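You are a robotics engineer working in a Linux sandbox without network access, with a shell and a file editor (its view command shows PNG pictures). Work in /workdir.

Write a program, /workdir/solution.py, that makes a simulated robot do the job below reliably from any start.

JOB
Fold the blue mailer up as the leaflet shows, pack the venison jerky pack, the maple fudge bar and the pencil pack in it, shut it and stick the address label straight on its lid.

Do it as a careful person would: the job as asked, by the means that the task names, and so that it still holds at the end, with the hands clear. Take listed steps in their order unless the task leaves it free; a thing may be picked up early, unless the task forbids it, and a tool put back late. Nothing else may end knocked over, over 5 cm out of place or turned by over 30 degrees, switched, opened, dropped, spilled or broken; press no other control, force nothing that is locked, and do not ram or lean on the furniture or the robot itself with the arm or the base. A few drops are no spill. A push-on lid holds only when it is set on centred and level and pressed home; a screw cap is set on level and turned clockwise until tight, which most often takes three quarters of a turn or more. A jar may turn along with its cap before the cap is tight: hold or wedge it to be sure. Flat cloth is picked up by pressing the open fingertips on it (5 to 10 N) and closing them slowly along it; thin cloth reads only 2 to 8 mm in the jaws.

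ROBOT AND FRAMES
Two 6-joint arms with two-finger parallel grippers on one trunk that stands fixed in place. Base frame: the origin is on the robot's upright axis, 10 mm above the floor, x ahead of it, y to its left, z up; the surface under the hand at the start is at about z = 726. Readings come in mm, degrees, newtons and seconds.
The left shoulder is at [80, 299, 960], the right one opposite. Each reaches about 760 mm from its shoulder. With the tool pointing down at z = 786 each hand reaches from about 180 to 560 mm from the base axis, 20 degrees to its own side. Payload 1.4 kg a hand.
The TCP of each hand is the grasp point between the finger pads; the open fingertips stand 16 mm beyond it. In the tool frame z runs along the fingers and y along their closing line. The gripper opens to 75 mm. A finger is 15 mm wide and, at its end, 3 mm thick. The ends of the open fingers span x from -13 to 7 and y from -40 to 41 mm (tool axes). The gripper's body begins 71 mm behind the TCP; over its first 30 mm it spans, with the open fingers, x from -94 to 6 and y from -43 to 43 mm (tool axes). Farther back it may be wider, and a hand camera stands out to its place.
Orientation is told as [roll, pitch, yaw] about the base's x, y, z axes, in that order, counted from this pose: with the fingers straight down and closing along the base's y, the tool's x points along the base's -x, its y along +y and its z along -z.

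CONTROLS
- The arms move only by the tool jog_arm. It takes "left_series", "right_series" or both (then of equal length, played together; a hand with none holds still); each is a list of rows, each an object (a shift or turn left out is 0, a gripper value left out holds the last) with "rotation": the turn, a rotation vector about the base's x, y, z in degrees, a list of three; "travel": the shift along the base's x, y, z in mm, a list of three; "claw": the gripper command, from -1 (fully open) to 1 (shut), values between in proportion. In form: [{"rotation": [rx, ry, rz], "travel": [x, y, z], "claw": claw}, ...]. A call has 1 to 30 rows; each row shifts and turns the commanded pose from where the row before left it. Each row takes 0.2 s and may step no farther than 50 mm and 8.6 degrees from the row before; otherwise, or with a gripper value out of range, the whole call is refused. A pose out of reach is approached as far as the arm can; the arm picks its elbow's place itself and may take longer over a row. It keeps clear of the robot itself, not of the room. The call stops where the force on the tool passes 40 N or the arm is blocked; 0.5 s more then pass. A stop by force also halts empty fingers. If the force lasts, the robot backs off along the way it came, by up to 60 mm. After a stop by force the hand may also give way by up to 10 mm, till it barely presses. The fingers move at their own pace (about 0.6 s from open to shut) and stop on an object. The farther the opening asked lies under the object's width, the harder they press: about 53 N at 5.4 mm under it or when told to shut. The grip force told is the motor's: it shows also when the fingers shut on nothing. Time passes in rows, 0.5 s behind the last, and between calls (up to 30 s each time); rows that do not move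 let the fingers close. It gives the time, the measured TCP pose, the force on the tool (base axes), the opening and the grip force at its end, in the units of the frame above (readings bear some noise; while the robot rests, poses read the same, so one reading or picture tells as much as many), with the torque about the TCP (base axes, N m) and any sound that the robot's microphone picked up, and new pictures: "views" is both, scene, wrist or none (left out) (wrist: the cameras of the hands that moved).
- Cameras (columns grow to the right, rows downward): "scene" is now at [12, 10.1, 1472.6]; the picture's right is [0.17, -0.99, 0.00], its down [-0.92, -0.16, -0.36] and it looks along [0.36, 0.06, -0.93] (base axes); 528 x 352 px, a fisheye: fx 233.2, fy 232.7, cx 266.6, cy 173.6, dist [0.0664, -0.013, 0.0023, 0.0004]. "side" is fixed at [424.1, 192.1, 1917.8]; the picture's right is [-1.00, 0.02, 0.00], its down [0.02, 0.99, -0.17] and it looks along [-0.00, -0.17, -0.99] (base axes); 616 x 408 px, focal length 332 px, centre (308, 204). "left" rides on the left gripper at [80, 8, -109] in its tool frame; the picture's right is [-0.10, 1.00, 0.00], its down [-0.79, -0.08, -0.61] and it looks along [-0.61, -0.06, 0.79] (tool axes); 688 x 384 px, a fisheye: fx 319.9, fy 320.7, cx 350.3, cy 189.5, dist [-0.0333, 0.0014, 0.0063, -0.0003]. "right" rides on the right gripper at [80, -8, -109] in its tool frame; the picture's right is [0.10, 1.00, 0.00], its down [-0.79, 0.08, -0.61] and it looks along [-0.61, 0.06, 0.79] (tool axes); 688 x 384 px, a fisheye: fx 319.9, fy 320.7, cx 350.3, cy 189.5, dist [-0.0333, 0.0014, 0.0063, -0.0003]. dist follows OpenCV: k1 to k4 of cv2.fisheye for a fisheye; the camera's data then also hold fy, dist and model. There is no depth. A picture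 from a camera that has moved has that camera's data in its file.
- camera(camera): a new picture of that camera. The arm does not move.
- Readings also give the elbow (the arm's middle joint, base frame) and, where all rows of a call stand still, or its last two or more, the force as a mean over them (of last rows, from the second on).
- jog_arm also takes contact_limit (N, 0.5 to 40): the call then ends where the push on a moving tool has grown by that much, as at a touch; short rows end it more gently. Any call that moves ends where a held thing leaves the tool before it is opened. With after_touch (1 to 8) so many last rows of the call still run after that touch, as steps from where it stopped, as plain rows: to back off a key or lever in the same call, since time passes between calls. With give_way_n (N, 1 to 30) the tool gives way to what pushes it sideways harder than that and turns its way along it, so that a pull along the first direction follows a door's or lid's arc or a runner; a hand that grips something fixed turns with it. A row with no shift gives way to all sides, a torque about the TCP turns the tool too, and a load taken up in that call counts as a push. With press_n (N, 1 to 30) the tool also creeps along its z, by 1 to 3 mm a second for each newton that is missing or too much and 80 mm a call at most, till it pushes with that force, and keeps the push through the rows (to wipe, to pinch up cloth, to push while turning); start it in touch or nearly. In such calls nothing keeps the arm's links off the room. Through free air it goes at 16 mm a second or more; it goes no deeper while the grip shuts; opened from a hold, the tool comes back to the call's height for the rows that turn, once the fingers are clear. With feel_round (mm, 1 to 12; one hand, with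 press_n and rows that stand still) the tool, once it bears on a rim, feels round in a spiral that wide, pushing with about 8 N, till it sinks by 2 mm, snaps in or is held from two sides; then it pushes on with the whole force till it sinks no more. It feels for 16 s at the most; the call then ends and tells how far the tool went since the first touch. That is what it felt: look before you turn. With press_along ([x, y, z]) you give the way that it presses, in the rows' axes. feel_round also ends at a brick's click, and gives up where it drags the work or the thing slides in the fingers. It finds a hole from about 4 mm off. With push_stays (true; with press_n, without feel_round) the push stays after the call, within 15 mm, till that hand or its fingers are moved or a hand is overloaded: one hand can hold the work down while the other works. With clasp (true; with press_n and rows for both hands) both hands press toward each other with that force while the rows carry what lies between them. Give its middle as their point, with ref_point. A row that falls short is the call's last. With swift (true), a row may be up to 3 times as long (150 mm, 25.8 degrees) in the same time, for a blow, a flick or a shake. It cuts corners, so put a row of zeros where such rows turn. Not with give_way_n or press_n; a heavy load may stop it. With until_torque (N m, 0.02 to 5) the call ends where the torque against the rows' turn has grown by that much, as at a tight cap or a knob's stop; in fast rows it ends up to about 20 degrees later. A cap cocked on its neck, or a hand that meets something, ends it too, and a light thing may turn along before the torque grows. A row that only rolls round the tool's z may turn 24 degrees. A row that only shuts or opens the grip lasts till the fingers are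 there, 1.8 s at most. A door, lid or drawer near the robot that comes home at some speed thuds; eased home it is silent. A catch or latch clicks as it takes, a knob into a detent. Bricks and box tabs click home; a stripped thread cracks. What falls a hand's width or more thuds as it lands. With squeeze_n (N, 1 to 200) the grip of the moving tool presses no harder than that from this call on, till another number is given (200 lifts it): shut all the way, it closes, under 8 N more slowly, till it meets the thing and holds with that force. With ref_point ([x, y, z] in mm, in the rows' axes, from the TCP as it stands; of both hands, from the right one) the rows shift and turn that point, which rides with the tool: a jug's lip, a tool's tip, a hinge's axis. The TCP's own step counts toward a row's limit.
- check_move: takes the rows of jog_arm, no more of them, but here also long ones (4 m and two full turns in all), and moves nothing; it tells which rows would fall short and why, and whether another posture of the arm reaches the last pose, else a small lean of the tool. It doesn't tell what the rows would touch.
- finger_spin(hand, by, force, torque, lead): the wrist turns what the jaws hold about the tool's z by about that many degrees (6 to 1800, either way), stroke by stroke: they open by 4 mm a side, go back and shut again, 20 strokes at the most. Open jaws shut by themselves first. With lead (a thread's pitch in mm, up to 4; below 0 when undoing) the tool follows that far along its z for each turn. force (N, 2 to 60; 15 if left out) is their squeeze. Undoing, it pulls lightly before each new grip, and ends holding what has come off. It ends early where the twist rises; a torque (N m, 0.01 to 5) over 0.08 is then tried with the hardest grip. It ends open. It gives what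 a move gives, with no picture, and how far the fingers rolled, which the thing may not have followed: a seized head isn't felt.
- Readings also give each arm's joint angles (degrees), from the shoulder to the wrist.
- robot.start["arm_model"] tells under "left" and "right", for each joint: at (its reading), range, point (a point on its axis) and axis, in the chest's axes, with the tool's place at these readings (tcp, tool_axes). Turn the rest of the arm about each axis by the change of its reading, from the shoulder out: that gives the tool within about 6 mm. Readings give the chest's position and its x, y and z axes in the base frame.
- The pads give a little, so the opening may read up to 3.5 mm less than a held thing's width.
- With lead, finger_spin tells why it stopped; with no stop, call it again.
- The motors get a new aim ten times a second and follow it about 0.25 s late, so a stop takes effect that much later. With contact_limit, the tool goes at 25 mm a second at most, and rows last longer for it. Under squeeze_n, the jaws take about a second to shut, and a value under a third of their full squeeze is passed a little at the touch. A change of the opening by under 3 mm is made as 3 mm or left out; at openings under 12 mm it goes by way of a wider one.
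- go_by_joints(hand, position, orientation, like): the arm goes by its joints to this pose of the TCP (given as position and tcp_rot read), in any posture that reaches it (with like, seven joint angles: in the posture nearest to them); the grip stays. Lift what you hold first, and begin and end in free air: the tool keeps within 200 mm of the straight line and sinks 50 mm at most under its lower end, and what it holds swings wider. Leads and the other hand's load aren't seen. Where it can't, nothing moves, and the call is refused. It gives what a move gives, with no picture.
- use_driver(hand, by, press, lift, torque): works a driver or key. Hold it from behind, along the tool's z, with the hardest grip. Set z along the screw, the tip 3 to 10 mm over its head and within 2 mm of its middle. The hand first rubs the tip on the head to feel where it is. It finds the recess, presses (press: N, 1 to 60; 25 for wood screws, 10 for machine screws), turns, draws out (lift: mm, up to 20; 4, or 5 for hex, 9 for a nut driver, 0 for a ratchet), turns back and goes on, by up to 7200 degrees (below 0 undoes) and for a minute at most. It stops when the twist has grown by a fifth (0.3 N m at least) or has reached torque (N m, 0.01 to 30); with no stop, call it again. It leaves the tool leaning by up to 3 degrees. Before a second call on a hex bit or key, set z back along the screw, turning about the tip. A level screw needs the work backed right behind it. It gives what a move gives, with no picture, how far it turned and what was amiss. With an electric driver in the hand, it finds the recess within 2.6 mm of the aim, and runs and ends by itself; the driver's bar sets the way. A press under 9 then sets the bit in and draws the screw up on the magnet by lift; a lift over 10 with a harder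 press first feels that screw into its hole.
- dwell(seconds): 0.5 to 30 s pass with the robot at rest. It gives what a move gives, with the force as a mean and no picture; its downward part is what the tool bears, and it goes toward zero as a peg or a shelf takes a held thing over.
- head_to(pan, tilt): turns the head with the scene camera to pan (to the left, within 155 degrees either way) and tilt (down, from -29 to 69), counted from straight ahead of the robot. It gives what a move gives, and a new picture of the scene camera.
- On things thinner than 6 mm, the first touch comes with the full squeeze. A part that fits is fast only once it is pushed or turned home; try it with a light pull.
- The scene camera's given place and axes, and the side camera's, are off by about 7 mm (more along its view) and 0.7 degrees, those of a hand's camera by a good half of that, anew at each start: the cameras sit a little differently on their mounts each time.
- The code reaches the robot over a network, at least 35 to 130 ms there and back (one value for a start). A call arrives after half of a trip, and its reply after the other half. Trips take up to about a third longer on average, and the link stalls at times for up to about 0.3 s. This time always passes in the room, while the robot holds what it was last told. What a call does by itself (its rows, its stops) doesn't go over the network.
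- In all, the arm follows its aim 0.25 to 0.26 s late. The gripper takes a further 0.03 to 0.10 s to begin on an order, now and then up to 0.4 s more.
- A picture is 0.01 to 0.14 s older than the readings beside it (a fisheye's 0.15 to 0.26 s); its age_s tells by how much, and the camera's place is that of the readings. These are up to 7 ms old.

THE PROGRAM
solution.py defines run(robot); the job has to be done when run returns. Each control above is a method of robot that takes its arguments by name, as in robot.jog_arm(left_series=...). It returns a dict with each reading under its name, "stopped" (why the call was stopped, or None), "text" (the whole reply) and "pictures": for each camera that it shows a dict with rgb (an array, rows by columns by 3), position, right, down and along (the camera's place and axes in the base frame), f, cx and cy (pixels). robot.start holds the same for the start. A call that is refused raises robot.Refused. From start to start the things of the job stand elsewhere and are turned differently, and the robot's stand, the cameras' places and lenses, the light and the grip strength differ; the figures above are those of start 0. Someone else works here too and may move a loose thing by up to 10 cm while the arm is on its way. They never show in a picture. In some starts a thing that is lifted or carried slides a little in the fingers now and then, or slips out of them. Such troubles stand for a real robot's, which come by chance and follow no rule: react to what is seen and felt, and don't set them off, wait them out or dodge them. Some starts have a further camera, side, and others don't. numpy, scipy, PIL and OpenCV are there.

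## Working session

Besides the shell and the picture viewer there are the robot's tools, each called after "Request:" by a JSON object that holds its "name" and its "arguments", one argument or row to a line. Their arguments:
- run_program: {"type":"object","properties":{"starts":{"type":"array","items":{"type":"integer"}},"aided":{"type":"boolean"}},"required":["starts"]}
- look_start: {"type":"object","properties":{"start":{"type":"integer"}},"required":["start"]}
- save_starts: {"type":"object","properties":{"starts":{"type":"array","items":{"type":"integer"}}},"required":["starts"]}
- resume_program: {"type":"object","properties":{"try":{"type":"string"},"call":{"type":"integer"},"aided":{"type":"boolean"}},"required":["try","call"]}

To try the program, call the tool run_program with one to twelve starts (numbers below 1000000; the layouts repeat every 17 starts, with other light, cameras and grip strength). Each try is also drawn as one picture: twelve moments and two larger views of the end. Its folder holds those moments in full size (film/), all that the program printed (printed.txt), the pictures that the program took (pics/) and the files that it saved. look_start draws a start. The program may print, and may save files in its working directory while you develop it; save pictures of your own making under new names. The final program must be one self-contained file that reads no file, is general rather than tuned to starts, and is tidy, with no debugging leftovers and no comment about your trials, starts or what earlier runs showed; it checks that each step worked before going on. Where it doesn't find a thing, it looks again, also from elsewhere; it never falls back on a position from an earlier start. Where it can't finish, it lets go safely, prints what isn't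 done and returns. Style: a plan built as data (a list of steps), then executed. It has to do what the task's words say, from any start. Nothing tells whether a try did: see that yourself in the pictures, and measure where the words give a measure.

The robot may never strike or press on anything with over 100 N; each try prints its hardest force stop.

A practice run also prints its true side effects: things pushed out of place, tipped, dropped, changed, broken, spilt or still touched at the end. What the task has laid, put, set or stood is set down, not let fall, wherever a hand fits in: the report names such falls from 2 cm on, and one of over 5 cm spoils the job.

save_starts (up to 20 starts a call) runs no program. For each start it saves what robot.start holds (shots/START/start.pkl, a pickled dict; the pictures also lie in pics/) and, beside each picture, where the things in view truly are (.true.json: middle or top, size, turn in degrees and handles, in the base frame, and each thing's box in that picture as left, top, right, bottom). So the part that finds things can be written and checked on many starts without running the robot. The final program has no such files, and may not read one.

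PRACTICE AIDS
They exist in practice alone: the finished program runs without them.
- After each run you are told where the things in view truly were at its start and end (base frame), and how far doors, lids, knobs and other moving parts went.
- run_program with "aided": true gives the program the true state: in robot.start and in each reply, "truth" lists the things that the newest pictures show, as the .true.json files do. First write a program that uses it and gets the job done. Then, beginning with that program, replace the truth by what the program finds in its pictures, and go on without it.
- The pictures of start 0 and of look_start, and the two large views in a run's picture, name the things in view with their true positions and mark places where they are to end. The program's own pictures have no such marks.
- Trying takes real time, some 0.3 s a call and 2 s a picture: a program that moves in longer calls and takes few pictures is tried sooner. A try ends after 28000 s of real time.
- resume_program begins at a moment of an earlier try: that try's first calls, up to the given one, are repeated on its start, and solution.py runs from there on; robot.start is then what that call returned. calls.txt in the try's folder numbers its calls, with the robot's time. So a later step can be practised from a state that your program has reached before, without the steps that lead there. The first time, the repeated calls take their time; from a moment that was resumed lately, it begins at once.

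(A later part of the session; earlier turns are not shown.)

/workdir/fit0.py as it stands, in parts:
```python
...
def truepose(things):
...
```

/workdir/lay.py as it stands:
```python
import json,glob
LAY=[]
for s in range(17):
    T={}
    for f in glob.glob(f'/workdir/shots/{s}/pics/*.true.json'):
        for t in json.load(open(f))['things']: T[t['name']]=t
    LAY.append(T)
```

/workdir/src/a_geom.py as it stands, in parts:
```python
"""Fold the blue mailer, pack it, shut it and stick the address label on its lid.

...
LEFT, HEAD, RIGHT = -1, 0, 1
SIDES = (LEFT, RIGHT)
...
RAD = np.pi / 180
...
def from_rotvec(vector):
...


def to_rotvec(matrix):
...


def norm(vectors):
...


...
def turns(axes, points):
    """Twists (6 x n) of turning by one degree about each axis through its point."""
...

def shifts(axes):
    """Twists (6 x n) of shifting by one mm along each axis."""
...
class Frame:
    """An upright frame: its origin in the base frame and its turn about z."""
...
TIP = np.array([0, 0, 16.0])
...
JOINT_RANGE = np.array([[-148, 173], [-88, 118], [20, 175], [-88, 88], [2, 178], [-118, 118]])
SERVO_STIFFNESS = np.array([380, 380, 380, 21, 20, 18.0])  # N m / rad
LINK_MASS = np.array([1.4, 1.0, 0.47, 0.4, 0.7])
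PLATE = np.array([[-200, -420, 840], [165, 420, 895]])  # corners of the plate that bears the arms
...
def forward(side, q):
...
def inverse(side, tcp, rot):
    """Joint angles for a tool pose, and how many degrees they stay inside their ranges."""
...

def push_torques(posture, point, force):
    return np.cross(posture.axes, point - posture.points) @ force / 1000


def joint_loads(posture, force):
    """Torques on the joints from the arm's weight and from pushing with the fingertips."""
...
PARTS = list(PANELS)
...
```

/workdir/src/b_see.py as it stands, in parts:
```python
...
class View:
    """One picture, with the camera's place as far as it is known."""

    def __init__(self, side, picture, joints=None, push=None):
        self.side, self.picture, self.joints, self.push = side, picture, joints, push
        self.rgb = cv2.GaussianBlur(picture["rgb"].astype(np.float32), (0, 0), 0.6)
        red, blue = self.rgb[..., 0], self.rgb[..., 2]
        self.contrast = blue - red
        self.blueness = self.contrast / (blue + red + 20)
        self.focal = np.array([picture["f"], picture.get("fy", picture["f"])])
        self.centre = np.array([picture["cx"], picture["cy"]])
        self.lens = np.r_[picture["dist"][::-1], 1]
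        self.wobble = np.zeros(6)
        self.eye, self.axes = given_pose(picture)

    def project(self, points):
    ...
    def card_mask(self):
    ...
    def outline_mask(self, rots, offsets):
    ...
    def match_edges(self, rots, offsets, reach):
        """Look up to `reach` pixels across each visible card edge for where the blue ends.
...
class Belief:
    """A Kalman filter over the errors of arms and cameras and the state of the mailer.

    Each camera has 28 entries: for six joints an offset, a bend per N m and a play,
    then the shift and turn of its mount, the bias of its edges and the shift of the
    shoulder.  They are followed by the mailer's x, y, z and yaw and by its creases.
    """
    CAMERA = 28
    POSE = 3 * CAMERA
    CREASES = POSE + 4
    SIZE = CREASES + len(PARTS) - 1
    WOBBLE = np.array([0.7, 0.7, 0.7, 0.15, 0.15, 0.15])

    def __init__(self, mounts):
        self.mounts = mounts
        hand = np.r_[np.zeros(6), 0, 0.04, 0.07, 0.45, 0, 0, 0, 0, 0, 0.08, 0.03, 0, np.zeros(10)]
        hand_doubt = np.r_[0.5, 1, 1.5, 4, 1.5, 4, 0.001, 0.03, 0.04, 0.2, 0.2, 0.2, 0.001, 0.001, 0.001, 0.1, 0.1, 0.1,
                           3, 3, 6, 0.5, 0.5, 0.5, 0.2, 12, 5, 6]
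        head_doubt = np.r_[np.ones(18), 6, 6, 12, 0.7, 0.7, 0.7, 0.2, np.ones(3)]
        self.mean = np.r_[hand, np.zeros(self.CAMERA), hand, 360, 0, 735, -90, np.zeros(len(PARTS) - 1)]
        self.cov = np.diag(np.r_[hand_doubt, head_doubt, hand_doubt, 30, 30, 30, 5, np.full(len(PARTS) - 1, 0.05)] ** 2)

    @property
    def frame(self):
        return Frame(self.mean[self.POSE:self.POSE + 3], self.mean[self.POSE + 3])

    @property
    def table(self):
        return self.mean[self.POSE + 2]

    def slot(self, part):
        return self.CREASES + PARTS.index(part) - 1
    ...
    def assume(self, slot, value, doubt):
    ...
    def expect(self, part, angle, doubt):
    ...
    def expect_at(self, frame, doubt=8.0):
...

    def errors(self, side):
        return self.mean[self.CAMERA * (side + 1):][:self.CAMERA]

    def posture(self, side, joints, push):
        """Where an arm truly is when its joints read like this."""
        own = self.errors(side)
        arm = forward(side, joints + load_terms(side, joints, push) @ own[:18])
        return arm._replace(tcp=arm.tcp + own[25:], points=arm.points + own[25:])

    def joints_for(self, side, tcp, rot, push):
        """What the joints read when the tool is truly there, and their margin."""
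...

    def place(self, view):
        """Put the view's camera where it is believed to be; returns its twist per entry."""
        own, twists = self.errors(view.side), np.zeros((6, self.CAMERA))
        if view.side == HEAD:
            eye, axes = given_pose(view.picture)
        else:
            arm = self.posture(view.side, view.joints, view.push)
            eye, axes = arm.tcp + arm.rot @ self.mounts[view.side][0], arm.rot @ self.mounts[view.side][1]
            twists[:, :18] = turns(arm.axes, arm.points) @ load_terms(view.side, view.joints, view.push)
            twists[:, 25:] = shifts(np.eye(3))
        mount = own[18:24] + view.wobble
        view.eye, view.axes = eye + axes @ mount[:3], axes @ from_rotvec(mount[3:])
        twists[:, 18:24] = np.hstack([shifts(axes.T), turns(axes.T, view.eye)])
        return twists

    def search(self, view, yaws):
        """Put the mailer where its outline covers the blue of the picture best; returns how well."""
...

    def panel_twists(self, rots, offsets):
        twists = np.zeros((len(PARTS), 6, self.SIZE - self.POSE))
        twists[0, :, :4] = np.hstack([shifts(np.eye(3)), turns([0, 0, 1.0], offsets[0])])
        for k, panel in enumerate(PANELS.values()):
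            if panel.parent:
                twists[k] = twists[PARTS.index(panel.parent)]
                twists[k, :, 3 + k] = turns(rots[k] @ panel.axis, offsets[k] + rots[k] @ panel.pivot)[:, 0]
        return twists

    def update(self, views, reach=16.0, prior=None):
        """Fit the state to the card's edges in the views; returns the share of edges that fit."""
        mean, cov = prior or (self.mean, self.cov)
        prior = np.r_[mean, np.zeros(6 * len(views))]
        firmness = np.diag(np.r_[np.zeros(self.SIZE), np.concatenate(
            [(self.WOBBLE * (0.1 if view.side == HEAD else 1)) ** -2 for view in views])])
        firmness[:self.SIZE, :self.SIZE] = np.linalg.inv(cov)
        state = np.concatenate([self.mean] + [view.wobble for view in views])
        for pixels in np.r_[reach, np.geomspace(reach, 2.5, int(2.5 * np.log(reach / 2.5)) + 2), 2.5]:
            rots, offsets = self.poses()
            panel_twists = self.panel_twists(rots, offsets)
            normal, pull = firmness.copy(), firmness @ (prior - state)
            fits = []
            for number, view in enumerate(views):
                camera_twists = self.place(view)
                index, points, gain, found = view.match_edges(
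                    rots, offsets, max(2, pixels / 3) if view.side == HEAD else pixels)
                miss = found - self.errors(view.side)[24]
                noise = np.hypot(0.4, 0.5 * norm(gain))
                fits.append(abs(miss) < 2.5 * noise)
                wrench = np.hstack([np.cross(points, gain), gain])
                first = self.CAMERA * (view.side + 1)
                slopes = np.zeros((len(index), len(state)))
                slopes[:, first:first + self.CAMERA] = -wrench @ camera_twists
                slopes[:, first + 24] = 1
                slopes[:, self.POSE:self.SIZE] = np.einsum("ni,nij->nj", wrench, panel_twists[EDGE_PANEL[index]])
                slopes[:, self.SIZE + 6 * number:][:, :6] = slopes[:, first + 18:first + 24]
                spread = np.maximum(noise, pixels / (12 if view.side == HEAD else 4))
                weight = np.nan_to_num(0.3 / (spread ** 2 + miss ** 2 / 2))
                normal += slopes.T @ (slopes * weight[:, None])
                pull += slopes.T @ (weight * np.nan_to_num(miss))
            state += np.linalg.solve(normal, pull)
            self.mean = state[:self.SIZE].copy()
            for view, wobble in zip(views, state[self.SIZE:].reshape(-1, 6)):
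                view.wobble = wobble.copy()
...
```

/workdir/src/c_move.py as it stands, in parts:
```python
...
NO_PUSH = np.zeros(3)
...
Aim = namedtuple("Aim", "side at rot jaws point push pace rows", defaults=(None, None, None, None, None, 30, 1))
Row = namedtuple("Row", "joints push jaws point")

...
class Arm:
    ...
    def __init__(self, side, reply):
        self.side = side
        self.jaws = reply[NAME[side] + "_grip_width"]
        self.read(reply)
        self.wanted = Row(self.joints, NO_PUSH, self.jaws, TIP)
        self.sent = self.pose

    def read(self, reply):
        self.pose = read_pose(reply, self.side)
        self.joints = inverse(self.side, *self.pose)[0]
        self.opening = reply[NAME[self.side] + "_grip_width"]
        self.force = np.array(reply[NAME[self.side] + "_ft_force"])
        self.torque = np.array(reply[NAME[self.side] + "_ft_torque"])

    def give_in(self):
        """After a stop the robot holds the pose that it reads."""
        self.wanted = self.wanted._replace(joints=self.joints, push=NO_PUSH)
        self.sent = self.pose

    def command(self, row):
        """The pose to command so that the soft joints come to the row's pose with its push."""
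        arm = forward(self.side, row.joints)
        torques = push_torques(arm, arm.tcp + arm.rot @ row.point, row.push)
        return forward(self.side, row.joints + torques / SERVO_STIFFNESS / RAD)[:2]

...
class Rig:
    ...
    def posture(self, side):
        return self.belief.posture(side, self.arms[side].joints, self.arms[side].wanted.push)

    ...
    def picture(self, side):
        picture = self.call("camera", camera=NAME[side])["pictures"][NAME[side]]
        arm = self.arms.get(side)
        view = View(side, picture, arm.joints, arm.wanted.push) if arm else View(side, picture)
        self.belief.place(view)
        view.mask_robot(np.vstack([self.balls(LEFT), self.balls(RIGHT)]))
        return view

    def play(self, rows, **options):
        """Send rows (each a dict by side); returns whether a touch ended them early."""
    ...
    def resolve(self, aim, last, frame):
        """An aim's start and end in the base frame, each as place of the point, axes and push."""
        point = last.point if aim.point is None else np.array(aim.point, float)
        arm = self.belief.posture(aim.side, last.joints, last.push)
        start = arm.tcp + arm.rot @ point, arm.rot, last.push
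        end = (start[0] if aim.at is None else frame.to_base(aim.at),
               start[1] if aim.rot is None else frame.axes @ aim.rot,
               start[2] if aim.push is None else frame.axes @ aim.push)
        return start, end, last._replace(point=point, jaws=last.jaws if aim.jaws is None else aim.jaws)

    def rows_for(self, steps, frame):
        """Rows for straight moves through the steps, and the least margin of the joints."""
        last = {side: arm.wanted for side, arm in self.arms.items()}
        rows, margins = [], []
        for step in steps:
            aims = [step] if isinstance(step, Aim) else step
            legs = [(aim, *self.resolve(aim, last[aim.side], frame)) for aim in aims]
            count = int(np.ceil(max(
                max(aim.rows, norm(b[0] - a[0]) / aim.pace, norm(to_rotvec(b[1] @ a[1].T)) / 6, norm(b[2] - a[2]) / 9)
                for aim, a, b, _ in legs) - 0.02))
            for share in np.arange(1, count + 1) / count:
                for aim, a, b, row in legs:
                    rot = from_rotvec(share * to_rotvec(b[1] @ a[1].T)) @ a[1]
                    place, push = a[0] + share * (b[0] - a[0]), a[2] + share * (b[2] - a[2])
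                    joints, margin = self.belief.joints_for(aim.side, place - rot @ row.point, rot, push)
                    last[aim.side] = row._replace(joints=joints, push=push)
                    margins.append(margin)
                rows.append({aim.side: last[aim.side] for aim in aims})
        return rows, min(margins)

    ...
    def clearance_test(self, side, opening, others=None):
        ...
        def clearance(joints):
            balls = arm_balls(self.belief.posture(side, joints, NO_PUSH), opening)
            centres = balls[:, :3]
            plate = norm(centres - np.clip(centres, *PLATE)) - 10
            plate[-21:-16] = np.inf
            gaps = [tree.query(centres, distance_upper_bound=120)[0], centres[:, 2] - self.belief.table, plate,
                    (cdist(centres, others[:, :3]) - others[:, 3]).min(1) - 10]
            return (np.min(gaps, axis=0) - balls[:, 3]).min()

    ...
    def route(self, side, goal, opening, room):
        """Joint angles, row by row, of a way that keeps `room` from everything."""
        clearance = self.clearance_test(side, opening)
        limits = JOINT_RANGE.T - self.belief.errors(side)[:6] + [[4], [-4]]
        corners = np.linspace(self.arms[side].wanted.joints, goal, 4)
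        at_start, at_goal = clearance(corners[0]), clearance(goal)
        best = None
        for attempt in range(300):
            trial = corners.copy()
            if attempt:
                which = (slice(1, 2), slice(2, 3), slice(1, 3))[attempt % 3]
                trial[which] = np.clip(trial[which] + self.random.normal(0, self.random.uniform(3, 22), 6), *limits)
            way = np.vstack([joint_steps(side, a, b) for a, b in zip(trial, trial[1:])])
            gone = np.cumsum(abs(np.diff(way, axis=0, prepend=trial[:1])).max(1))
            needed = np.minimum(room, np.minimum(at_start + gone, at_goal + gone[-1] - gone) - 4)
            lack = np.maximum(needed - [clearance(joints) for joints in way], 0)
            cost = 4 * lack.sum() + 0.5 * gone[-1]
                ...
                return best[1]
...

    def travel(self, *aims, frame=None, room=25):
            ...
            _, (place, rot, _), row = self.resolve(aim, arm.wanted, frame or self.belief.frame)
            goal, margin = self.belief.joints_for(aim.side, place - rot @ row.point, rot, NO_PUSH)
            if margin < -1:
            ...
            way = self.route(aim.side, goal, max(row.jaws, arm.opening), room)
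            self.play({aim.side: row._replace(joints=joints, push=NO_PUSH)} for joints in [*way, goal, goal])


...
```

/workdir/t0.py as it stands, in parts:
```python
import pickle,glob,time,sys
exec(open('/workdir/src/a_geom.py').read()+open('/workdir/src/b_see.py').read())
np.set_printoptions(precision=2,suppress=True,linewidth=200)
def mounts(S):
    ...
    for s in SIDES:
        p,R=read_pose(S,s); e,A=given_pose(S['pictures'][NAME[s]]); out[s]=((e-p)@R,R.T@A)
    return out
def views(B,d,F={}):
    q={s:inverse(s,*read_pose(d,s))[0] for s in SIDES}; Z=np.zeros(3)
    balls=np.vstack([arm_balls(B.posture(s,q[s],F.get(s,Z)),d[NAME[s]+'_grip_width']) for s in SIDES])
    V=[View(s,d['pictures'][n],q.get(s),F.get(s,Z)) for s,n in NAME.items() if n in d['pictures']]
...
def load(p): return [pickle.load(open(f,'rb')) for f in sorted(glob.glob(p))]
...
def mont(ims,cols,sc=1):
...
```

```bash
cd /workdir; cat > t3.py <<'E'
from t0 import *
from scipy.optimize import least_squares
np.set_printoptions(precision=2,suppress=True,linewidth=220)
OBS=pickle.load(open('v/obs.pkl','rb'))
def comp(s,q,sh,cap):
    a=forward(s,q); J=RAD*np.vstack([np.cross(a.axes,a.tcp-a.points).T,a.axes.T]); d=np.linalg.solve(J,np.r_[sh,0,0,0]); return d/max(1,abs(d).max()/cap)
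def res(x,O,s,mode,cap):
    r=[]
    for q,ld,e,A,m,*_ in O:
        R=A@from_rotvec(x[9:12]).T@m[1].T; p=e-R@(m[0]+m[1]@x[6:9]); qt=inverse(s,p,R)[0]
        q1=q+x[:6]+np.r_[0,ld[1:]*x[15:20]]+np.r_[0,0,0,np.tanh(ld[3:]/.05)*x[20:23]]
        a=forward(s,q1+comp(s,q+(qt-q)*mode,x[12:15],cap)); R=a.rot@m[1]
        p=a.tcp+a.rot@m[0]+R@x[6:9]
        r.append(np.r_[p-e,5*to_rotvec(R@from_rotvec(x[9:12])@A.T)])
    return np.r_[np.ravel(r),x[6:9]/5,x[9:12]/.5,x[12:15]/30,x[15:]/.5]
if __name__=='__main__':
  for mode,cap in ((0,8.6),(.5,8.6),(1,8.6)):
    C=[];X={}
    for (st,s),O in OBS.items():
        o=least_squares(res,np.zeros(23),args=(O,s,mode,cap),loss='soft_l1',ftol=1e-3); r=o.fun[:-17].reshape(-1,6); C.append(np.sqrt((r**2).mean())); X[st,s]=o.x,r
    print(mode,cap,np.array(C)); pickle.dump(X,open(f'v/x{mode}.pkl','wb'))
  for k in X: print(k,X[k][0][np.r_[:6,12:23]])
  for k,O in OBS.items():
    E=np.array([o[0]-o[6] for o in O]); sg=np.array([np.sign(o[5][-1]-o[5][-4])*(abs(o[5][-1]-o[5][-4])>.7) for o in O])
    print(k,'lag',-(E*sg).sum(0)/abs(sg).sum(0),'mean',E.mean(0),'sd',np.array([(E[sg[:,j]!=0,j]-np.polyval(np.polyfit(sg[sg[:,j]!=0,j],E[sg[:,j]!=0,j],1),sg[sg[:,j]!=0,j])).std() for j in range(6)]))
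E
time python3 t3.py
```

```text
0 8.6 [0.76 0.97 1.12 0.81 0.84 0.84 0.54 0.6  1.24 0.69 0.57 0.89]
0.5 8.6 [0.76 0.94 1.06 0.81 0.81 0.83 0.54 0.6  1.21 0.69 0.57 0.88]
1 8.6 [0.76 0.93 1.04 0.82 0.83 0.83 0.54 0.61 1.18 0.7  0.57 0.87]
(0, -1) [ 0.46 -0.05 -0.69 -0.85  1.84 -0.76 -4.39 -2.64 -1.83  0.02  0.1   0.08 -0.73  0.    0.09  0.19  0.  ]
(0, 1) [ -0.15  -0.19  -0.31  -3.87   0.56   0.79 -15.74  -1.47   2.02   0.03   0.12  -0.06  -0.37   0.     0.17  -0.14   0.  ]
(2, -1) [ 0.15  0.04  0.34  4.64  0.04 -0.34 19.93  6.21 -0.88  0.05  0.04  0.22 -0.26  0.   -0.06  0.04  0.  ]
(2, 1) [ -0.29  -0.37  -0.55  -2.65  -0.43   0.14 -10.52   0.49   1.33   0.04   0.11   0.27  -0.16  -0.     0.08   0.09   0.  ]
(3, -1) [-0.61 -0.33 -0.36  5.52 -0.99  0.82 24.05  0.66 -5.51  0.04  0.16  0.26  0.22  0.    0.09 -0.03  0.  ]
(3, 1) [ 0.21 -0.56 -0.11 -2.27  0.95  3.01 -7.63 -1.45 -0.06  0.05  0.08  0.26  0.04 -0.    0.06  0.02  0.  ]
(6, -1) [ -0.59   0.24  -2.08  -3.37  -0.51  -1.06 -13.22  -0.23   2.49   0.02   0.51  -0.12  -0.01   0.    -0.03  -0.04   0.  ]
(6, 1) [-0.44 -0.02 -0.14  0.74 -1.07  0.65  5.03 -0.76 -0.27  0.02  0.04  0.45 -0.15  0.    0.05  0.1   0.  ]
(9, -1) [-0.53 -0.2  -1.3   2.52 -1.29  1.51 12.37  3.9  -0.81  0.06  0.36  0.13 -0.72 -0.    0.13  0.02  0.  ]
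(9, 1) [ -0.01  -0.47  -0.65  -3.43  -0.23   1.67 -12.79  -2.04   1.76   0.06   0.16   0.24   0.02  -0.     0.01   0.07   0.  ]
(12, -1) [ 0.06 -0.09 -0.84  0.18  0.6   4.31  0.86  2.04 -2.1   0.03  0.11  0.12  0.01 -0.    0.29  0.14  0.  ]
(12, 1) [ 0.09 -0.39  0.84  3.33 -0.46  4.49 19.38 -5.65 -2.46 -0.02  0.05  0.09 -1.33  0.    0.17  0.19  0.  ]
(0, -1) lag [-0.    0.13  0.08  0.22  0.36  0.37] mean [ 0.09 -0.1   0.09  0.02  0.12  0.14] sd [0.16 0.21 0.28 0.27 0.14 0.22]
(0, 1) lag [-0.03  0.14  0.08  0.31  0.3   0.19] mean [-0.    0.    0.01  0.02  0.    0.05] sd [0.12 0.26 0.44 0.24 0.1  0.15]
(2, -1) lag [0.05 0.27 0.09 0.24 0.31 0.3 ] mean [-0.01  0.02  0.05 -0.05 -0.01 -0.02] sd [0.08 0.28 0.43 0.34 0.15 0.17]
(2, 1) lag [0.04 0.13 0.13 0.16 0.25 0.31] mean [ 0.03 -0.04  0.09 -0.03  0.06 -0.04] sd [0.12 0.24 0.48 0.36 0.14 0.16]
(3, -1) lag [0.05 0.16 0.02 0.16 0.31 0.27] mean [ 0.08  0.16 -0.22  0.11  0.1   0.1 ] sd [0.14 0.21 0.38 0.3  0.15 0.22]
(3, 1) lag [0.05 0.26 0.16 0.29 0.37 0.25] mean [ 0.02 -0.04  0.14 -0.1  -0.05  0.03] sd [0.17 0.22 0.33 0.29 0.18 0.15]
(6, -1) lag [0.   0.17 0.4  0.46 0.35 0.42] mean [-0.06  0.06 -0.13  0.29  0.08 -0.08] sd [0.07 0.15 0.4  0.33 0.11 0.17]
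(6, 1) lag [0.04 0.11 0.05 0.21 0.34 0.26] mean [ 0.08 -0.07  0.   -0.14  0.05 -0.12] sd [0.11 0.13 0.17 0.16 0.11 0.11]
(9, -1) lag [0.   0.18 0.12 0.19 0.3  0.36] mean [-0.04 -0.04  0.01  0.08 -0.08 -0.02] sd [0.12 0.22 0.28 0.3  0.14 0.16]
(9, 1) lag [0.   0.11 0.1  0.31 0.37 0.26] mean [ 0.02  0.08  0.06 -0.15  0.07 -0.02] sd [0.12 0.27 0.42 0.31 0.14 0.18]
(12, -1) lag [0.01 0.14 0.12 0.15 0.27 0.37] mean [ 0.09 -0.12  0.13  0.02  0.1   0.18] sd [0.11 0.2  0.33 0.27 0.13 0.19]
(12, 1) lag [0.08 0.12 0.12 0.25 0.34 0.24] mean [ 0.02 -0.02  0.03 -0.01  0.06 -0.02] sd [0.16 0.21 0.29 0.18 0.12 0.21]
real	1m30.612s
user	1m30.219s
sys	0m0.117s
```

```bash
cd /workdir
python3 - <<'E'
s=open('src/b_see.py').read()
a=s.index('    Each camera has 28'); b=s.index('    CAMERA = 28')
s=s[:a]+'''    Each camera has 28 entries: the 21 errors of its arm (see error_terms), the shift
    and turn of its mount and the bias of its edges.  They are followed by the
    mailer's x, y, z and yaw and by the angles of its creases.
    """
'''+s[b:]
a=s.index('        hand = np.r_[np.zeros(6)'); b=s.index('    @property\n    def frame')
s=s[:a]+'''        self.mean = np.r_[np.zeros(self.POSE), 360, 0, 735, -90, np.zeros(len(PARTS) - 1)]
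        hand = np.r_[0.4, 0.4, 0.7, 3.5, 1.2, 2.5, 0.01, 0.02, 0.06, 0.15, 0.3, 0.2, 0.01, 0.01, 0.01, 0.08, 0.08, 0.08,
                     4, 4, 3, 3, 3, 6, 0.5, 0.5, 0.5, 0.2]
        head = np.r_[np.ones(21), 6, 6, 12, 0.7, 0.7, 0.7, 0.2]
        spread = np.diag(np.r_[hand, head, hand, 30, 30, 30, 5, np.full(len(PARTS) - 1, 0.05)])
        for side in SIDES:
            first = self.CAMERA * (side + 1)
            self.mean[first + 6:first + 18] = 0, 0.04, 0.11, 0.22, 0.1, 0.1, 0, 0, 0, 0.08, 0.07, 0.05
            spread[first + 18:first + 21, first:first + 6] = -jacobian(forward(side, MID_POSTURE))[:3] * hand[:6]
        self.cov = spread @ spread.T

'''+s[b:]
a=s.index('    def posture(self'); b=s.index('    def place(self')
s=s[:a]+'''    def error_terms(self, side, joints, push):
        """How much each joint is ahead of its reading per unit of each error: per joint
        an offset, a bend under load and a play, and then a shift of the whole hand."""
        arm = forward(side, joints)
        loads = joint_loads(arm, push)
        shift = np.linalg.pinv(jacobian(arm))[:, :3]
        shift /= max(1, abs(shift @ self.errors(side)[18:21]).max() / 8.6)
        return np.hstack([np.eye(6), np.diag(loads), np.diag(np.tanh(loads / 0.05)), shift])

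    def to_reading(self, side, joints, push):
        return joints - self.error_terms(side, joints, push) @ self.errors(side)[:21]

    def from_reading(self, side, reading, push):
        joints = reading
        for _ in range(6):
            joints = joints + reading - self.to_reading(side, joints, push)
        return joints

'''+s[b:]
a=s.index('            arm = self.posture(view.side'); b=s.index('        return twists\n')
s=s[:a]+'''            joints = self.from_reading(view.side, view.reading, view.push)
            arm = forward(view.side, joints)
            eye, axes = arm.tcp + arm.rot @ self.mounts[view.side][0], arm.rot @ self.mounts[view.side][1]
            twists[:, :21] = turns(arm.axes, arm.points) @ self.error_terms(view.side, joints, view.push)
        mount = own[21:27] + view.wobble
        view.eye, view.axes = eye + axes @ mount[:3], axes @ from_rotvec(mount[3:])
        twists[:, 21:27] = np.hstack([shifts(axes.T), turns(axes.T, view.eye)])
'''+s[b:]
s=s.replace("self.errors(view.side)[24]","self.errors(view.side)[27]").replace("slopes[:, first + 24] = 1","slopes[:, first + 27] = 1").replace("slopes[:, first + 18:first + 24]","slopes[:, first + 21:first + 27]")
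s=s.replace("picture, joints=None, push=None):\n        self.side, self.picture, self.joints, self.push = side, picture, joints, push","picture, reading=None, push=None):\n        self.side, self.picture, self.reading, self.push = side, picture, reading, push")
s=s.replace("WOBBLE = np.array([0.7, 0.7, 0.7, 0.15, 0.15, 0.15])","WOBBLE = np.array([0.8, 0.8, 0.8, 0.18, 0.18, 0.18])")
open('src/b_see.py','w').write(s)
s=open('src/a_geom.py').read()
s=s.replace('''def push_torques(''','''def jacobian(posture):
    """Shift and turn of the tool per degree of each joint."""
    return np.vstack([RAD * np.cross(posture.axes, posture.tcp - posture.points).T, posture.axes.T])


def push_torques(''').replace("SERVO_STIFFNESS = ","MID_POSTURE = np.array([0, 20, 100, 60, 90, 0.0])\nSERVO_LAG = np.array([0.08, 0.18, 0.2, 0.28, 0.32, 0.3])\nSERVO_STIFFNESS = ")
open('src/a_geom.py','w').write(s)
s=open('t0.py').read()
s=s.replace("B.posture(s,q[s],F.get(s,Z))","forward(s,B.from_reading(s,q[s],F.get(s,Z)))")
open('t0.py','w').write(s)
E
cat > t1.py <<'E'
from t0 import *
from fit0 import truepose
np.set_printoptions(precision=1,suppress=True,linewidth=200)
ims=[];FM={}
for st in (0,2,3,6,9,12):
    S=pickle.load(open(f'shots/{st}/start.pkl','rb')); D=load(f'runs/055_start{st}/s*.pkl')
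    c,yaw=truepose({t['name']:t for d in D for t in d['truth']}); T=Frame(c-[0,0,1.2],yaw)
    for sub in (D[1::3],D[2::3],D[1:]):
        B=Belief(mounts(S)); v=views(B,D[0])[0]; B.search(v,np.arange(-180,180,8)); pr=B.mean.copy(),B.cov.copy(); B.update([v],16); AV=[v]
        for d in sub: V=views(B,d); B.update(V,40); AV+=V
        f=B.update(AV,5,pr)
        print(st,'%.2f'%f,B.mean[84:88]-[*T.origin,yaw],*[B.errors(s)[21:24]+np.cross(B.errors(s)[24:27]*RAD,[0,-15,145]) for s in SIDES])
    pickle.dump((B.mounts,B.mean,B.cov),open(f'v/b{st}.pkl','wb'))
    for s in SIDES:
        W=[v for v in AV if v.side==s]; v=W[0]; im=np.percentile([w.picture['rgb'].max(-1) for w in W],80,axis=0); v.wobble[:]=0; B.place(v); a=forward(s,B.from_reading(s,v.reading,v.push))
        FM[st,s]=im,(v.eye-a.tcp)@a.rot,a.rot.T@v.axes
        z=cv2.cvtColor(cv2.resize(np.uint8(im[125:185,320:380]),None,fx=4,fy=4,interpolation=cv2.INTER_CUBIC),cv2.COLOR_GRAY2BGR)
        for P in ([6,2,16],[6,-2,16],[6,3.5,0],[6,-3.5,0]): cv2.circle(z,tuple(np.int32((v.project(a.tcp+a.rot@P)-[319.5,124.5])*4)),2,(0,0,255),-1)
        ims.append(z)
mont(ims,6); pickle.dump(FM,open('v/fm.pkl','wb'))
E
python3 t1.py
```

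```text
0 0.89 [-4.   1.9 -1.8  0.3] [1.2 0.5 5.2] [1.6 2.8 6.7]
0 0.91 [-4.3  2.3 -1.5  0.3] [1.3 1.1 3.7] [1.3 2.2 7.5]
0 0.90 [-4.1  2.  -1.3  0.3] [1.4 0.9 4.5] [1.3 3.1 6.2]
2 0.92 [-0.4  0.4 -0.7 -0.1] [ 0.3 -1.   7.3] [6.2 0.7 0.2]
2 0.91 [-2.5 -2.4 -0.4  0.2] [ 0.4 -1.1  5.3] [ 6.2  1.2 -0.1]
2 0.91 [-1.1  1.   2.2 -0.1] [ 0.6 -0.9  5.6] [6.1 0.9 0.3]
3 0.95 [-2.6 -0.8 -1.6 -0.3] [-0.6  0.9  6.2] [ 4.1  4.9 -6.1]
3 0.92 [-2.1  1.5 -0.4 -0.5] [-0.6  1.5  4.6] [ 4.2  4.4 -6.3]
3 0.93 [-1.6  3.8 -0.2 -0.5] [-0.8  1.2  5.5] [ 4.3  4.8 -6.1]
6 0.81 [-2.1 -1.  -0.5 -0.1] [ 2.9 -1.7  4.7] [ 1.1 -0.7 -9.6]
6 0.84 [-2.9 -0.5 -1.2 -0.1] [ 3.6 -2.1  4.9] [ 1.6 -0.6 -8.8]
6 0.81 [-3.4 -0.5 -1.8 -0.1] [ 3.3 -1.9  4.7] [ 1.4 -0.8 -9. ]
9 0.92 [-3.  -0.3 -2.2 -0.2] [ 0.6  1.2 -5.3] [ 4.5  1.6 -5.2]
9 0.91 [-1.3  1.2 -1.5 -0.4] [ 0.7  0.6 -5.3] [ 4.1  1.  -5.2]
9 0.91 [-1.7  0.5 -0.6 -0.2] [ 0.7  0.9 -5.4] [ 4.3  1.  -5. ]
12 0.89 [-2.6  1.9 -1.7 -0.1] [1.6 1.4 8.3] [ 1.9 -1.4  4.7]
12 0.88 [-1.7  2.3 -1.5  0.1] [1.5 2.2 8.7] [ 2.2 -1.2  5.2]
12 0.88 [-1.9  2.1 -1.4 -0. ] [1.4 1.9 8.5] [ 2.  -1.3  4.7]
```

View /workdir/v/a.png

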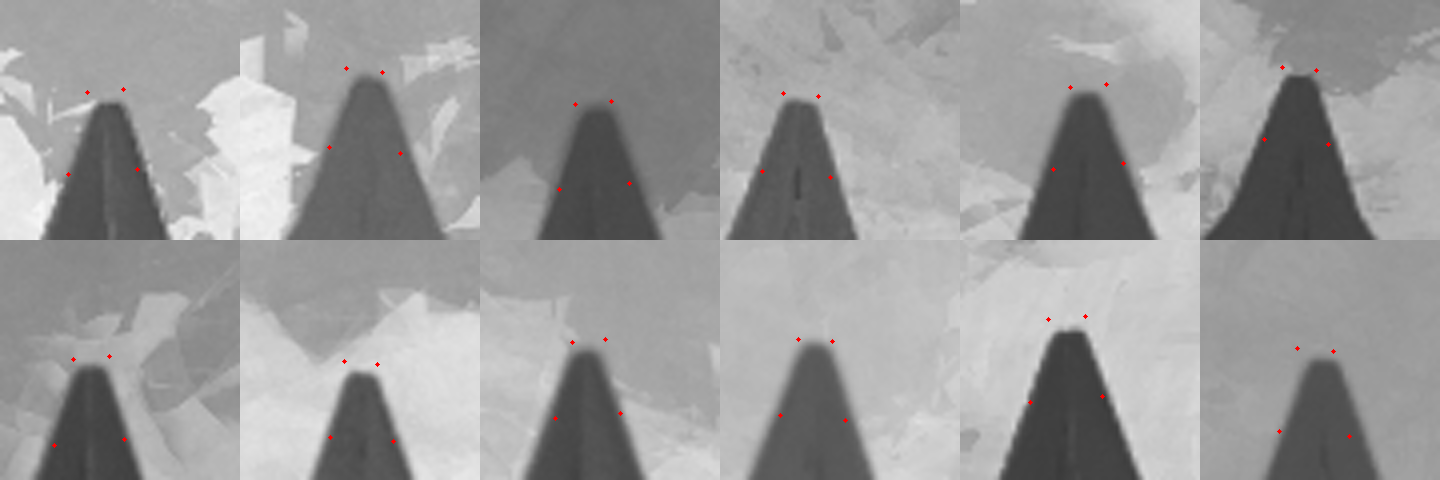

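```bash
cd /workdir; python3 - <<'E'
s=open('src/c_move.py').read()
s=s.replace('Row = namedtuple("Row", "joints push jaws point")','Row = namedtuple("Row", "reading push jaws point")')
s=s.replace("Row(self.joints, NO_PUSH, self.jaws, TIP)\n","Row(self.reading, NO_PUSH, self.jaws, TIP)\n        self.lead = np.zeros(6)\n").replace("self.joints = inverse","self.reading = inverse").replace("_replace(joints=self.joints, push=NO_PUSH)\n        self.sent = self.pose","_replace(reading=self.reading, push=NO_PUSH)\n        self.sent, self.lead = self.pose, np.zeros(6)")
s=s.replace('''        arm = forward(self.side, row.joints)
        torques = push_torques(arm, arm.tcp + arm.rot @ row.point, row.push)
        return forward(self.side, row.joints + torques / SERVO_STIFFNESS / RAD)[:2]''','''        arm = forward(self.side, row.reading)
        torques = push_torques(arm, arm.tcp + arm.rot @ row.point, row.push)
        self.lead = np.clip(self.lead + (row.reading - self.wanted.reading) / 2, -SERVO_LAG, SERVO_LAG)
        return forward(self.side, row.reading + self.lead + torques / SERVO_STIFFNESS / RAD)[:2]''')
s=s.replace("        return self.belief.posture(side, self.arms[side].joints, self.arms[side].wanted.push)","        arm = self.arms[side]\n        return forward(side, self.belief.from_reading(side, arm.reading, arm.wanted.push))")
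s=s.replace("View(side, picture, arm.joints,","View(side, picture, arm.reading,")
s=s.replace("arm = self.belief.posture(aim.side, last.joints, last.push)","arm = forward(aim.side, self.belief.from_reading(aim.side, last.reading, last.push))")
s=s.replace('''self.belief.joints_for(aim.side, place - rot @ row.point, rot, push)
                    last[aim.side] = row._replace(joints=joints, push=push)''','''inverse(aim.side, place - rot @ row.point, rot)
                    last[aim.side] = row._replace(reading=self.belief.to_reading(aim.side, joints, push), push=push)''')
s=s.replace("self.belief.posture(side, joints, NO_PUSH)","forward(side, joints)")
s=s.replace("JOINT_RANGE.T - self.belief.errors(side)[:6] + [[4], [-4]]","JOINT_RANGE.T + [[4], [-4]]")
s=s.replace("np.linspace(self.arms[side].wanted.joints, goal, 4)","np.linspace(self.belief.from_reading(side, self.arms[side].wanted.reading, NO_PUSH), goal, 4)")
s=s.replace("self.belief.joints_for(aim.side, place - rot @ row.point, rot, NO_PUSH)","inverse(aim.side, place - rot @ row.point, rot)")
s=s.replace("self.play({aim.side: row._replace(joints=joints, push=NO_PUSH)} for joints in [*way, goal, goal])","readings = [self.belief.to_reading(aim.side, joints, NO_PUSH) for joints in [*way, goal, goal]]\n            self.play({aim.side: row._replace(reading=reading, push=NO_PUSH)} for reading in readings)")
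s=s.replace("plate = norm(centres - np.clip(centres, *PLATE)) - 10","plate = norm(centres - np.clip(centres, *PLATE)) - 20")
open('src/c_move.py','w').write(s)
from t0 import *
mont([load(f'runs/055_start{st}/s001*')[0]['pictures']['scene']['rgb'][50:290,:,::-1] for st in (0,2,3,6,9,12)],2,1.5)
E
```

```text
(no output)
```

View /workdir/v/a.png

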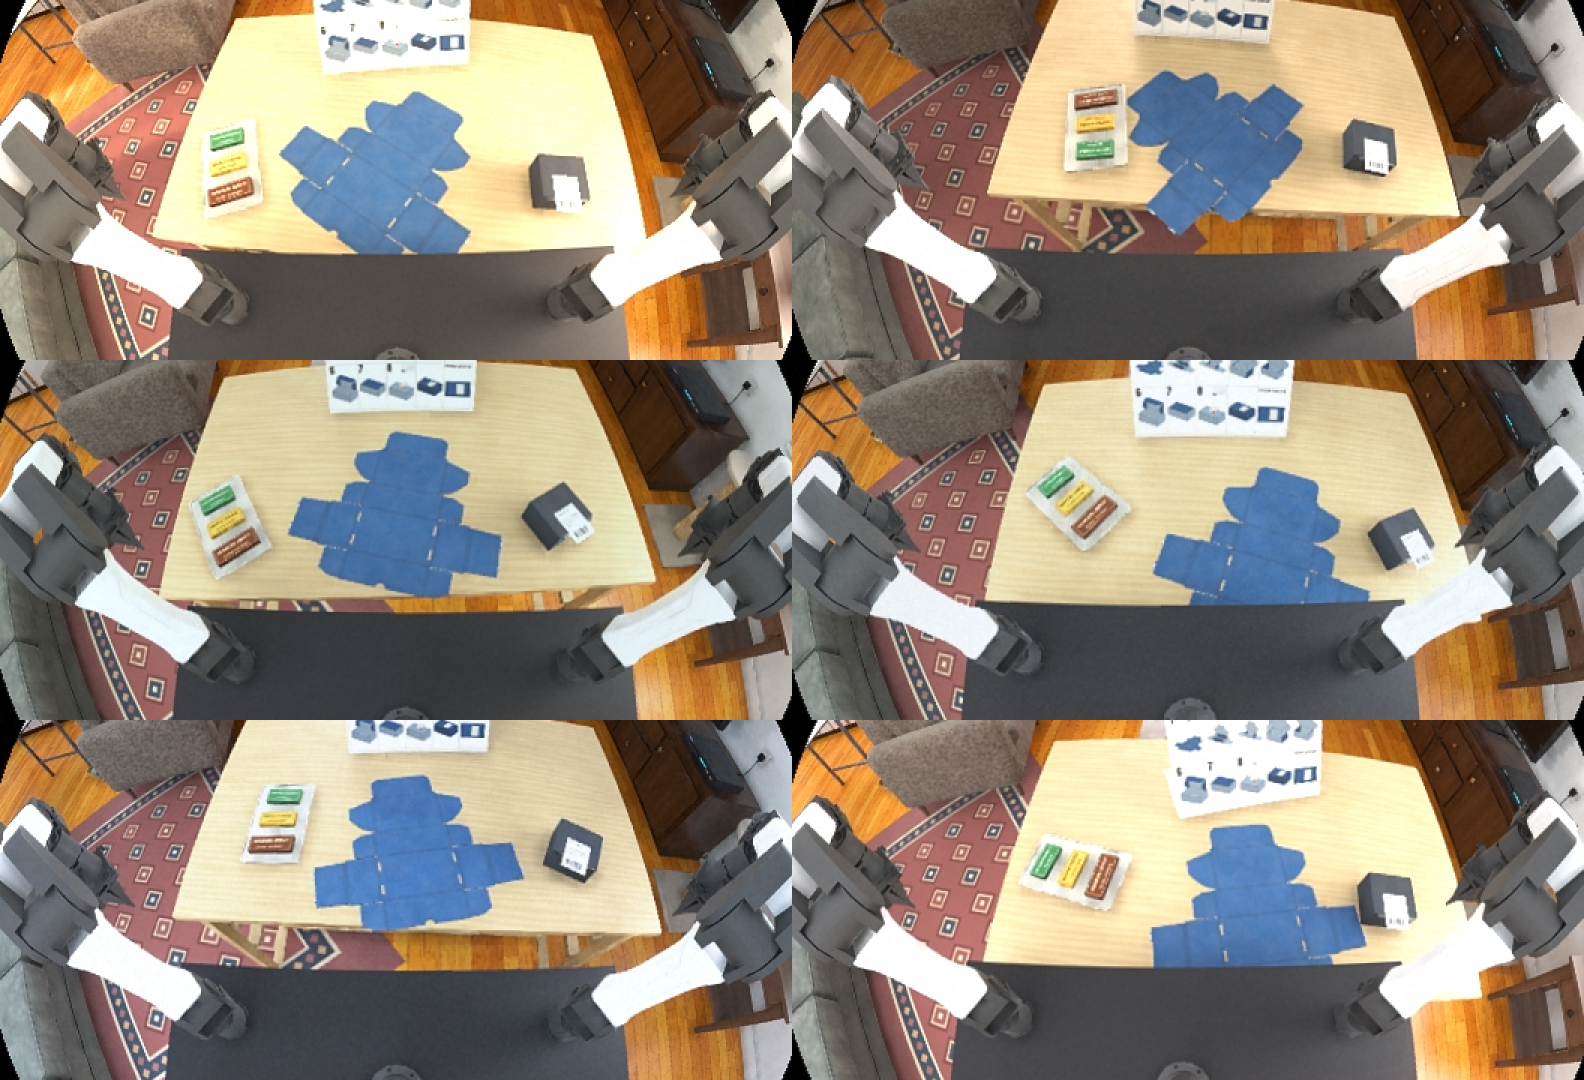

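```bash
cd /workdir; cat > t5.py <<'E'
from t0 import *
from lay import LAY
ims=[]
for st in range(17):
    S=pickle.load(open(f'shots/{st}/start.pkl','rb')); B=Belief(mounts(S)); d=(load(f'runs/055_start{st}/s001*')+[S])[0]
    v=[v for v in views(B,d) if v.side==0][0]; z=LAY[st]['blue mailer']['centre'][2]
    X,Y=np.meshgrid(np.arange(900,150,-4.),np.arange(620,-660,-4.),indexing='ij'); q=np.float32(v.project(np.dstack([X,Y,X*0+z])))
    im=cv2.remap(v.picture['rgb'][:,:,::-1].copy(),q[...,0],q[...,1],cv2.INTER_LINEAR)
    for x in range(200,900,100): im[(900-x)//4,::3]=0
    im[::3,155]=0
    cv2.putText(im,str(st),(4,16),0,.6,(0,0,255),2); ims.append(im)
mont(ims,5)
E
python3 t5.py
```

```text
(no output)
```

View /workdir/v/a.png

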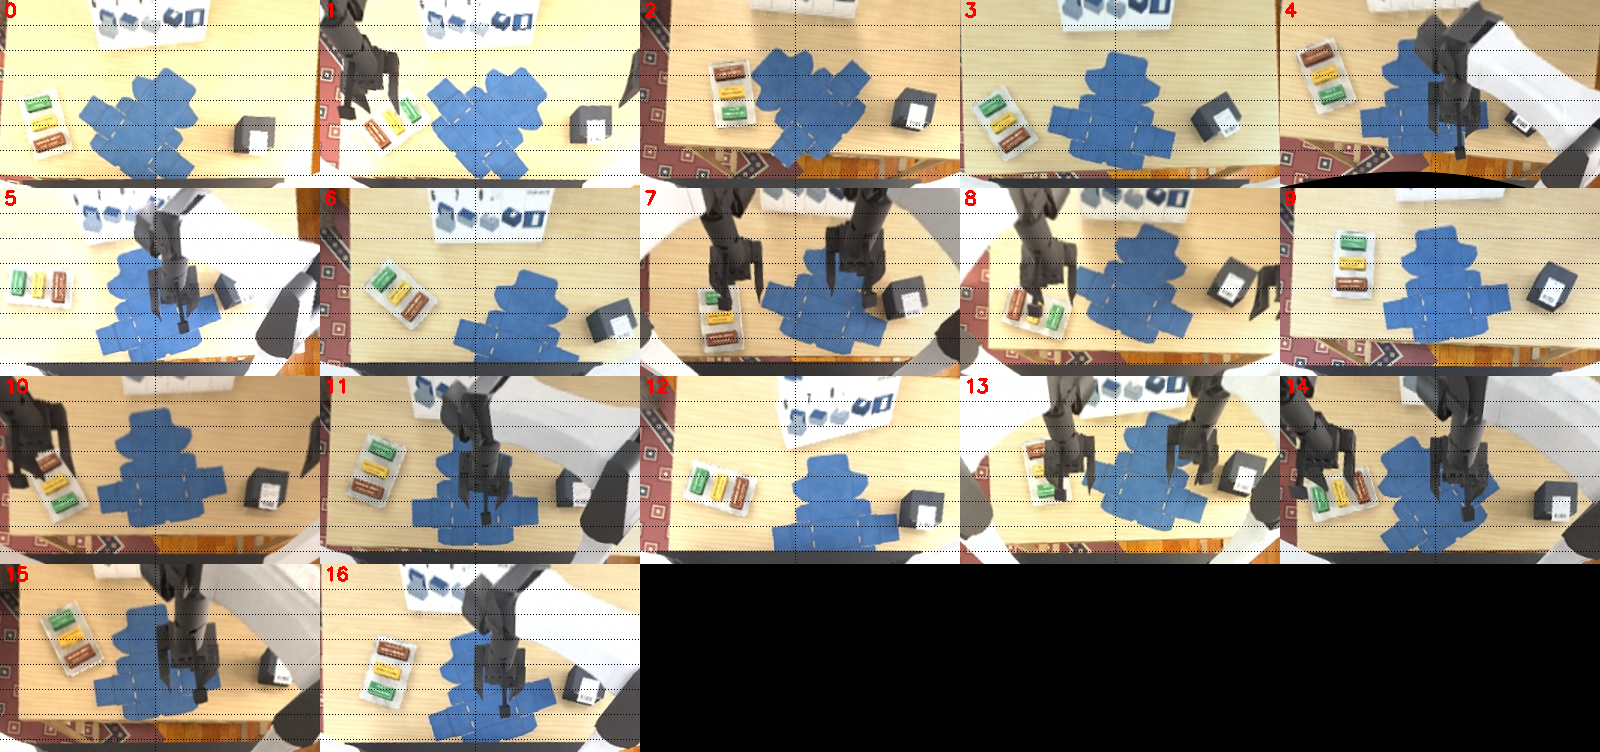

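```bash
cd /workdir
python3 - <<'E'
s=open('src/b_see.py').read()
s=s.replace("def update(self, views, reach=16.0, prior=None):","def update(self, views, reach=16.0):").replace("""        mean, cov = prior or (self.mean, self.cov)
        prior = np.r_[mean, np.zeros(6 * len(views))]
""","""        prior = np.r_[self.mean, np.zeros(6 * len(views))]
""").replace("np.linalg.inv(cov)","np.linalg.inv(self.cov)")
s=s.replace('''        firmness = np.diag(np.r_[np.zeros(self.SIZE), np.concatenate(
            [(self.WOBBLE * (0.1 if view.side == HEAD else 1)) ** -2 for view in views])])''','''        firmness = np.diag(np.r_[np.zeros(self.SIZE), np.tile(self.WOBBLE ** -2, len(views))])''')
s=s.replace('''    def errors(self, side):''','''    def loosen(self, place, angle):
        self.expect_at(self.frame, place)
        for part in PARTS[1:]:
            self.expect(part, self.angle(part), angle if abs(self.angle(part)) > 3 else 0.5)

    def fix_errors(self):
        for slot in [*range(self.POSE), self.POSE + 2]:
            self.assume(slot, self.mean[slot], 1e-3)

    def errors(self, side):''')
s=s.replace('''    def panel_twists(''','''    def agreement(self, views):
        """The share of the blue and of the mailer's outline that lie on each other."""
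        poses = self.poses()
        masks = [(view.outline_mask(*poses)[view.clear], view.card_mask()[view.clear]) for view in views]
        return (sum((a & b).sum() for a, b in masks) + 500) / (sum((a | b).sum() for a, b in masks) + 500)

    def scan(self, views, part, angles):
        """Set a crease to the angle that the pictures bear out best."""
        expected, scores = self.angle(part), []
        for angle in angles:
            self.mean[self.slot(part)] = angle
            found = np.concatenate([view.match_edges(*self.poses(), 3)[3] for view in views])
            edges = np.nansum(1.3 - (found / 4) ** 2) - 0.3 * len(found)
            scores.append(edges + 1000 * self.agreement(views) - 0.05 * abs(angle - expected))
        self.expect(part, angles[np.argmax(scores)], 4)

    def panel_twists(''')
open('src/b_see.py','w').write(s)
E
cat > t6.py <<'E'
from t0 import *
np.set_printoptions(precision=1,suppress=True,linewidth=200)
S=pickle.load(open(f'shots/11/start.pkl','rb')); B=Belief(mounts(S))
v=[v for v in views(B,S) if v.side==0][0]; B.search(v,np.arange(-180,180,8)); B.update([v],16)
for d in load('runs/006_start11/s*_cal.pkl'): B.update(views(B,d),40)
B.fix_errors(); print(B.mean[84:88]); pickle.dump((B.mounts,B.mean,B.cov),open(f'v/b11.pkl','wb'))
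for f in sorted(glob.glob('runs/0[345]*start11/s*.pkl')):
    d=pickle.load(open(f,'rb'))
    if len(d['pictures'])>2: print(f[5:8],f[18:-4],end='; ')
E
python3 t6.py
```

```text
[349.6  -4.  723.7 -88.9]
030 077_leave; 042 076_leave; 044 088_rel; 045 089_grip; 045 090_wings; 045 091_lid; 045 092_lid; 045 093_lid; 046 095_top; 046 096_leave; 046 097_flat; 046 098_b40; 046 099_b70; 046 100_up; 046 101_in; 046 102_down; 047 098_pin; 047 099_b40; 047 100_b70; 047 101_up; 047 102_in; 047 103_down; 048 099_b50; 048 100_off; 048 101_up; 048 102_in1; 048 103_in2; 048 104_dn1; 048 105_dn2; 049 099_b50; 051 100_b50; 051 101_round; 051 102_up; 051 103_in1; 051 104_in2; 051 105_dn1; 052 100_b50; 052 101_round; 052 102_up; 052 103_in1; 052 104_in2; 052 105_dn1; 052 106_over; 052 107_lid; 052 108_out; 052 109_home; 052 110_end; 053 112_pre; 053 118_l100; 054 119_above; 054 120_z90; 054 121_z80; 054 122_press; 054 123_open; 054 124_back; 054 125_off; 
```

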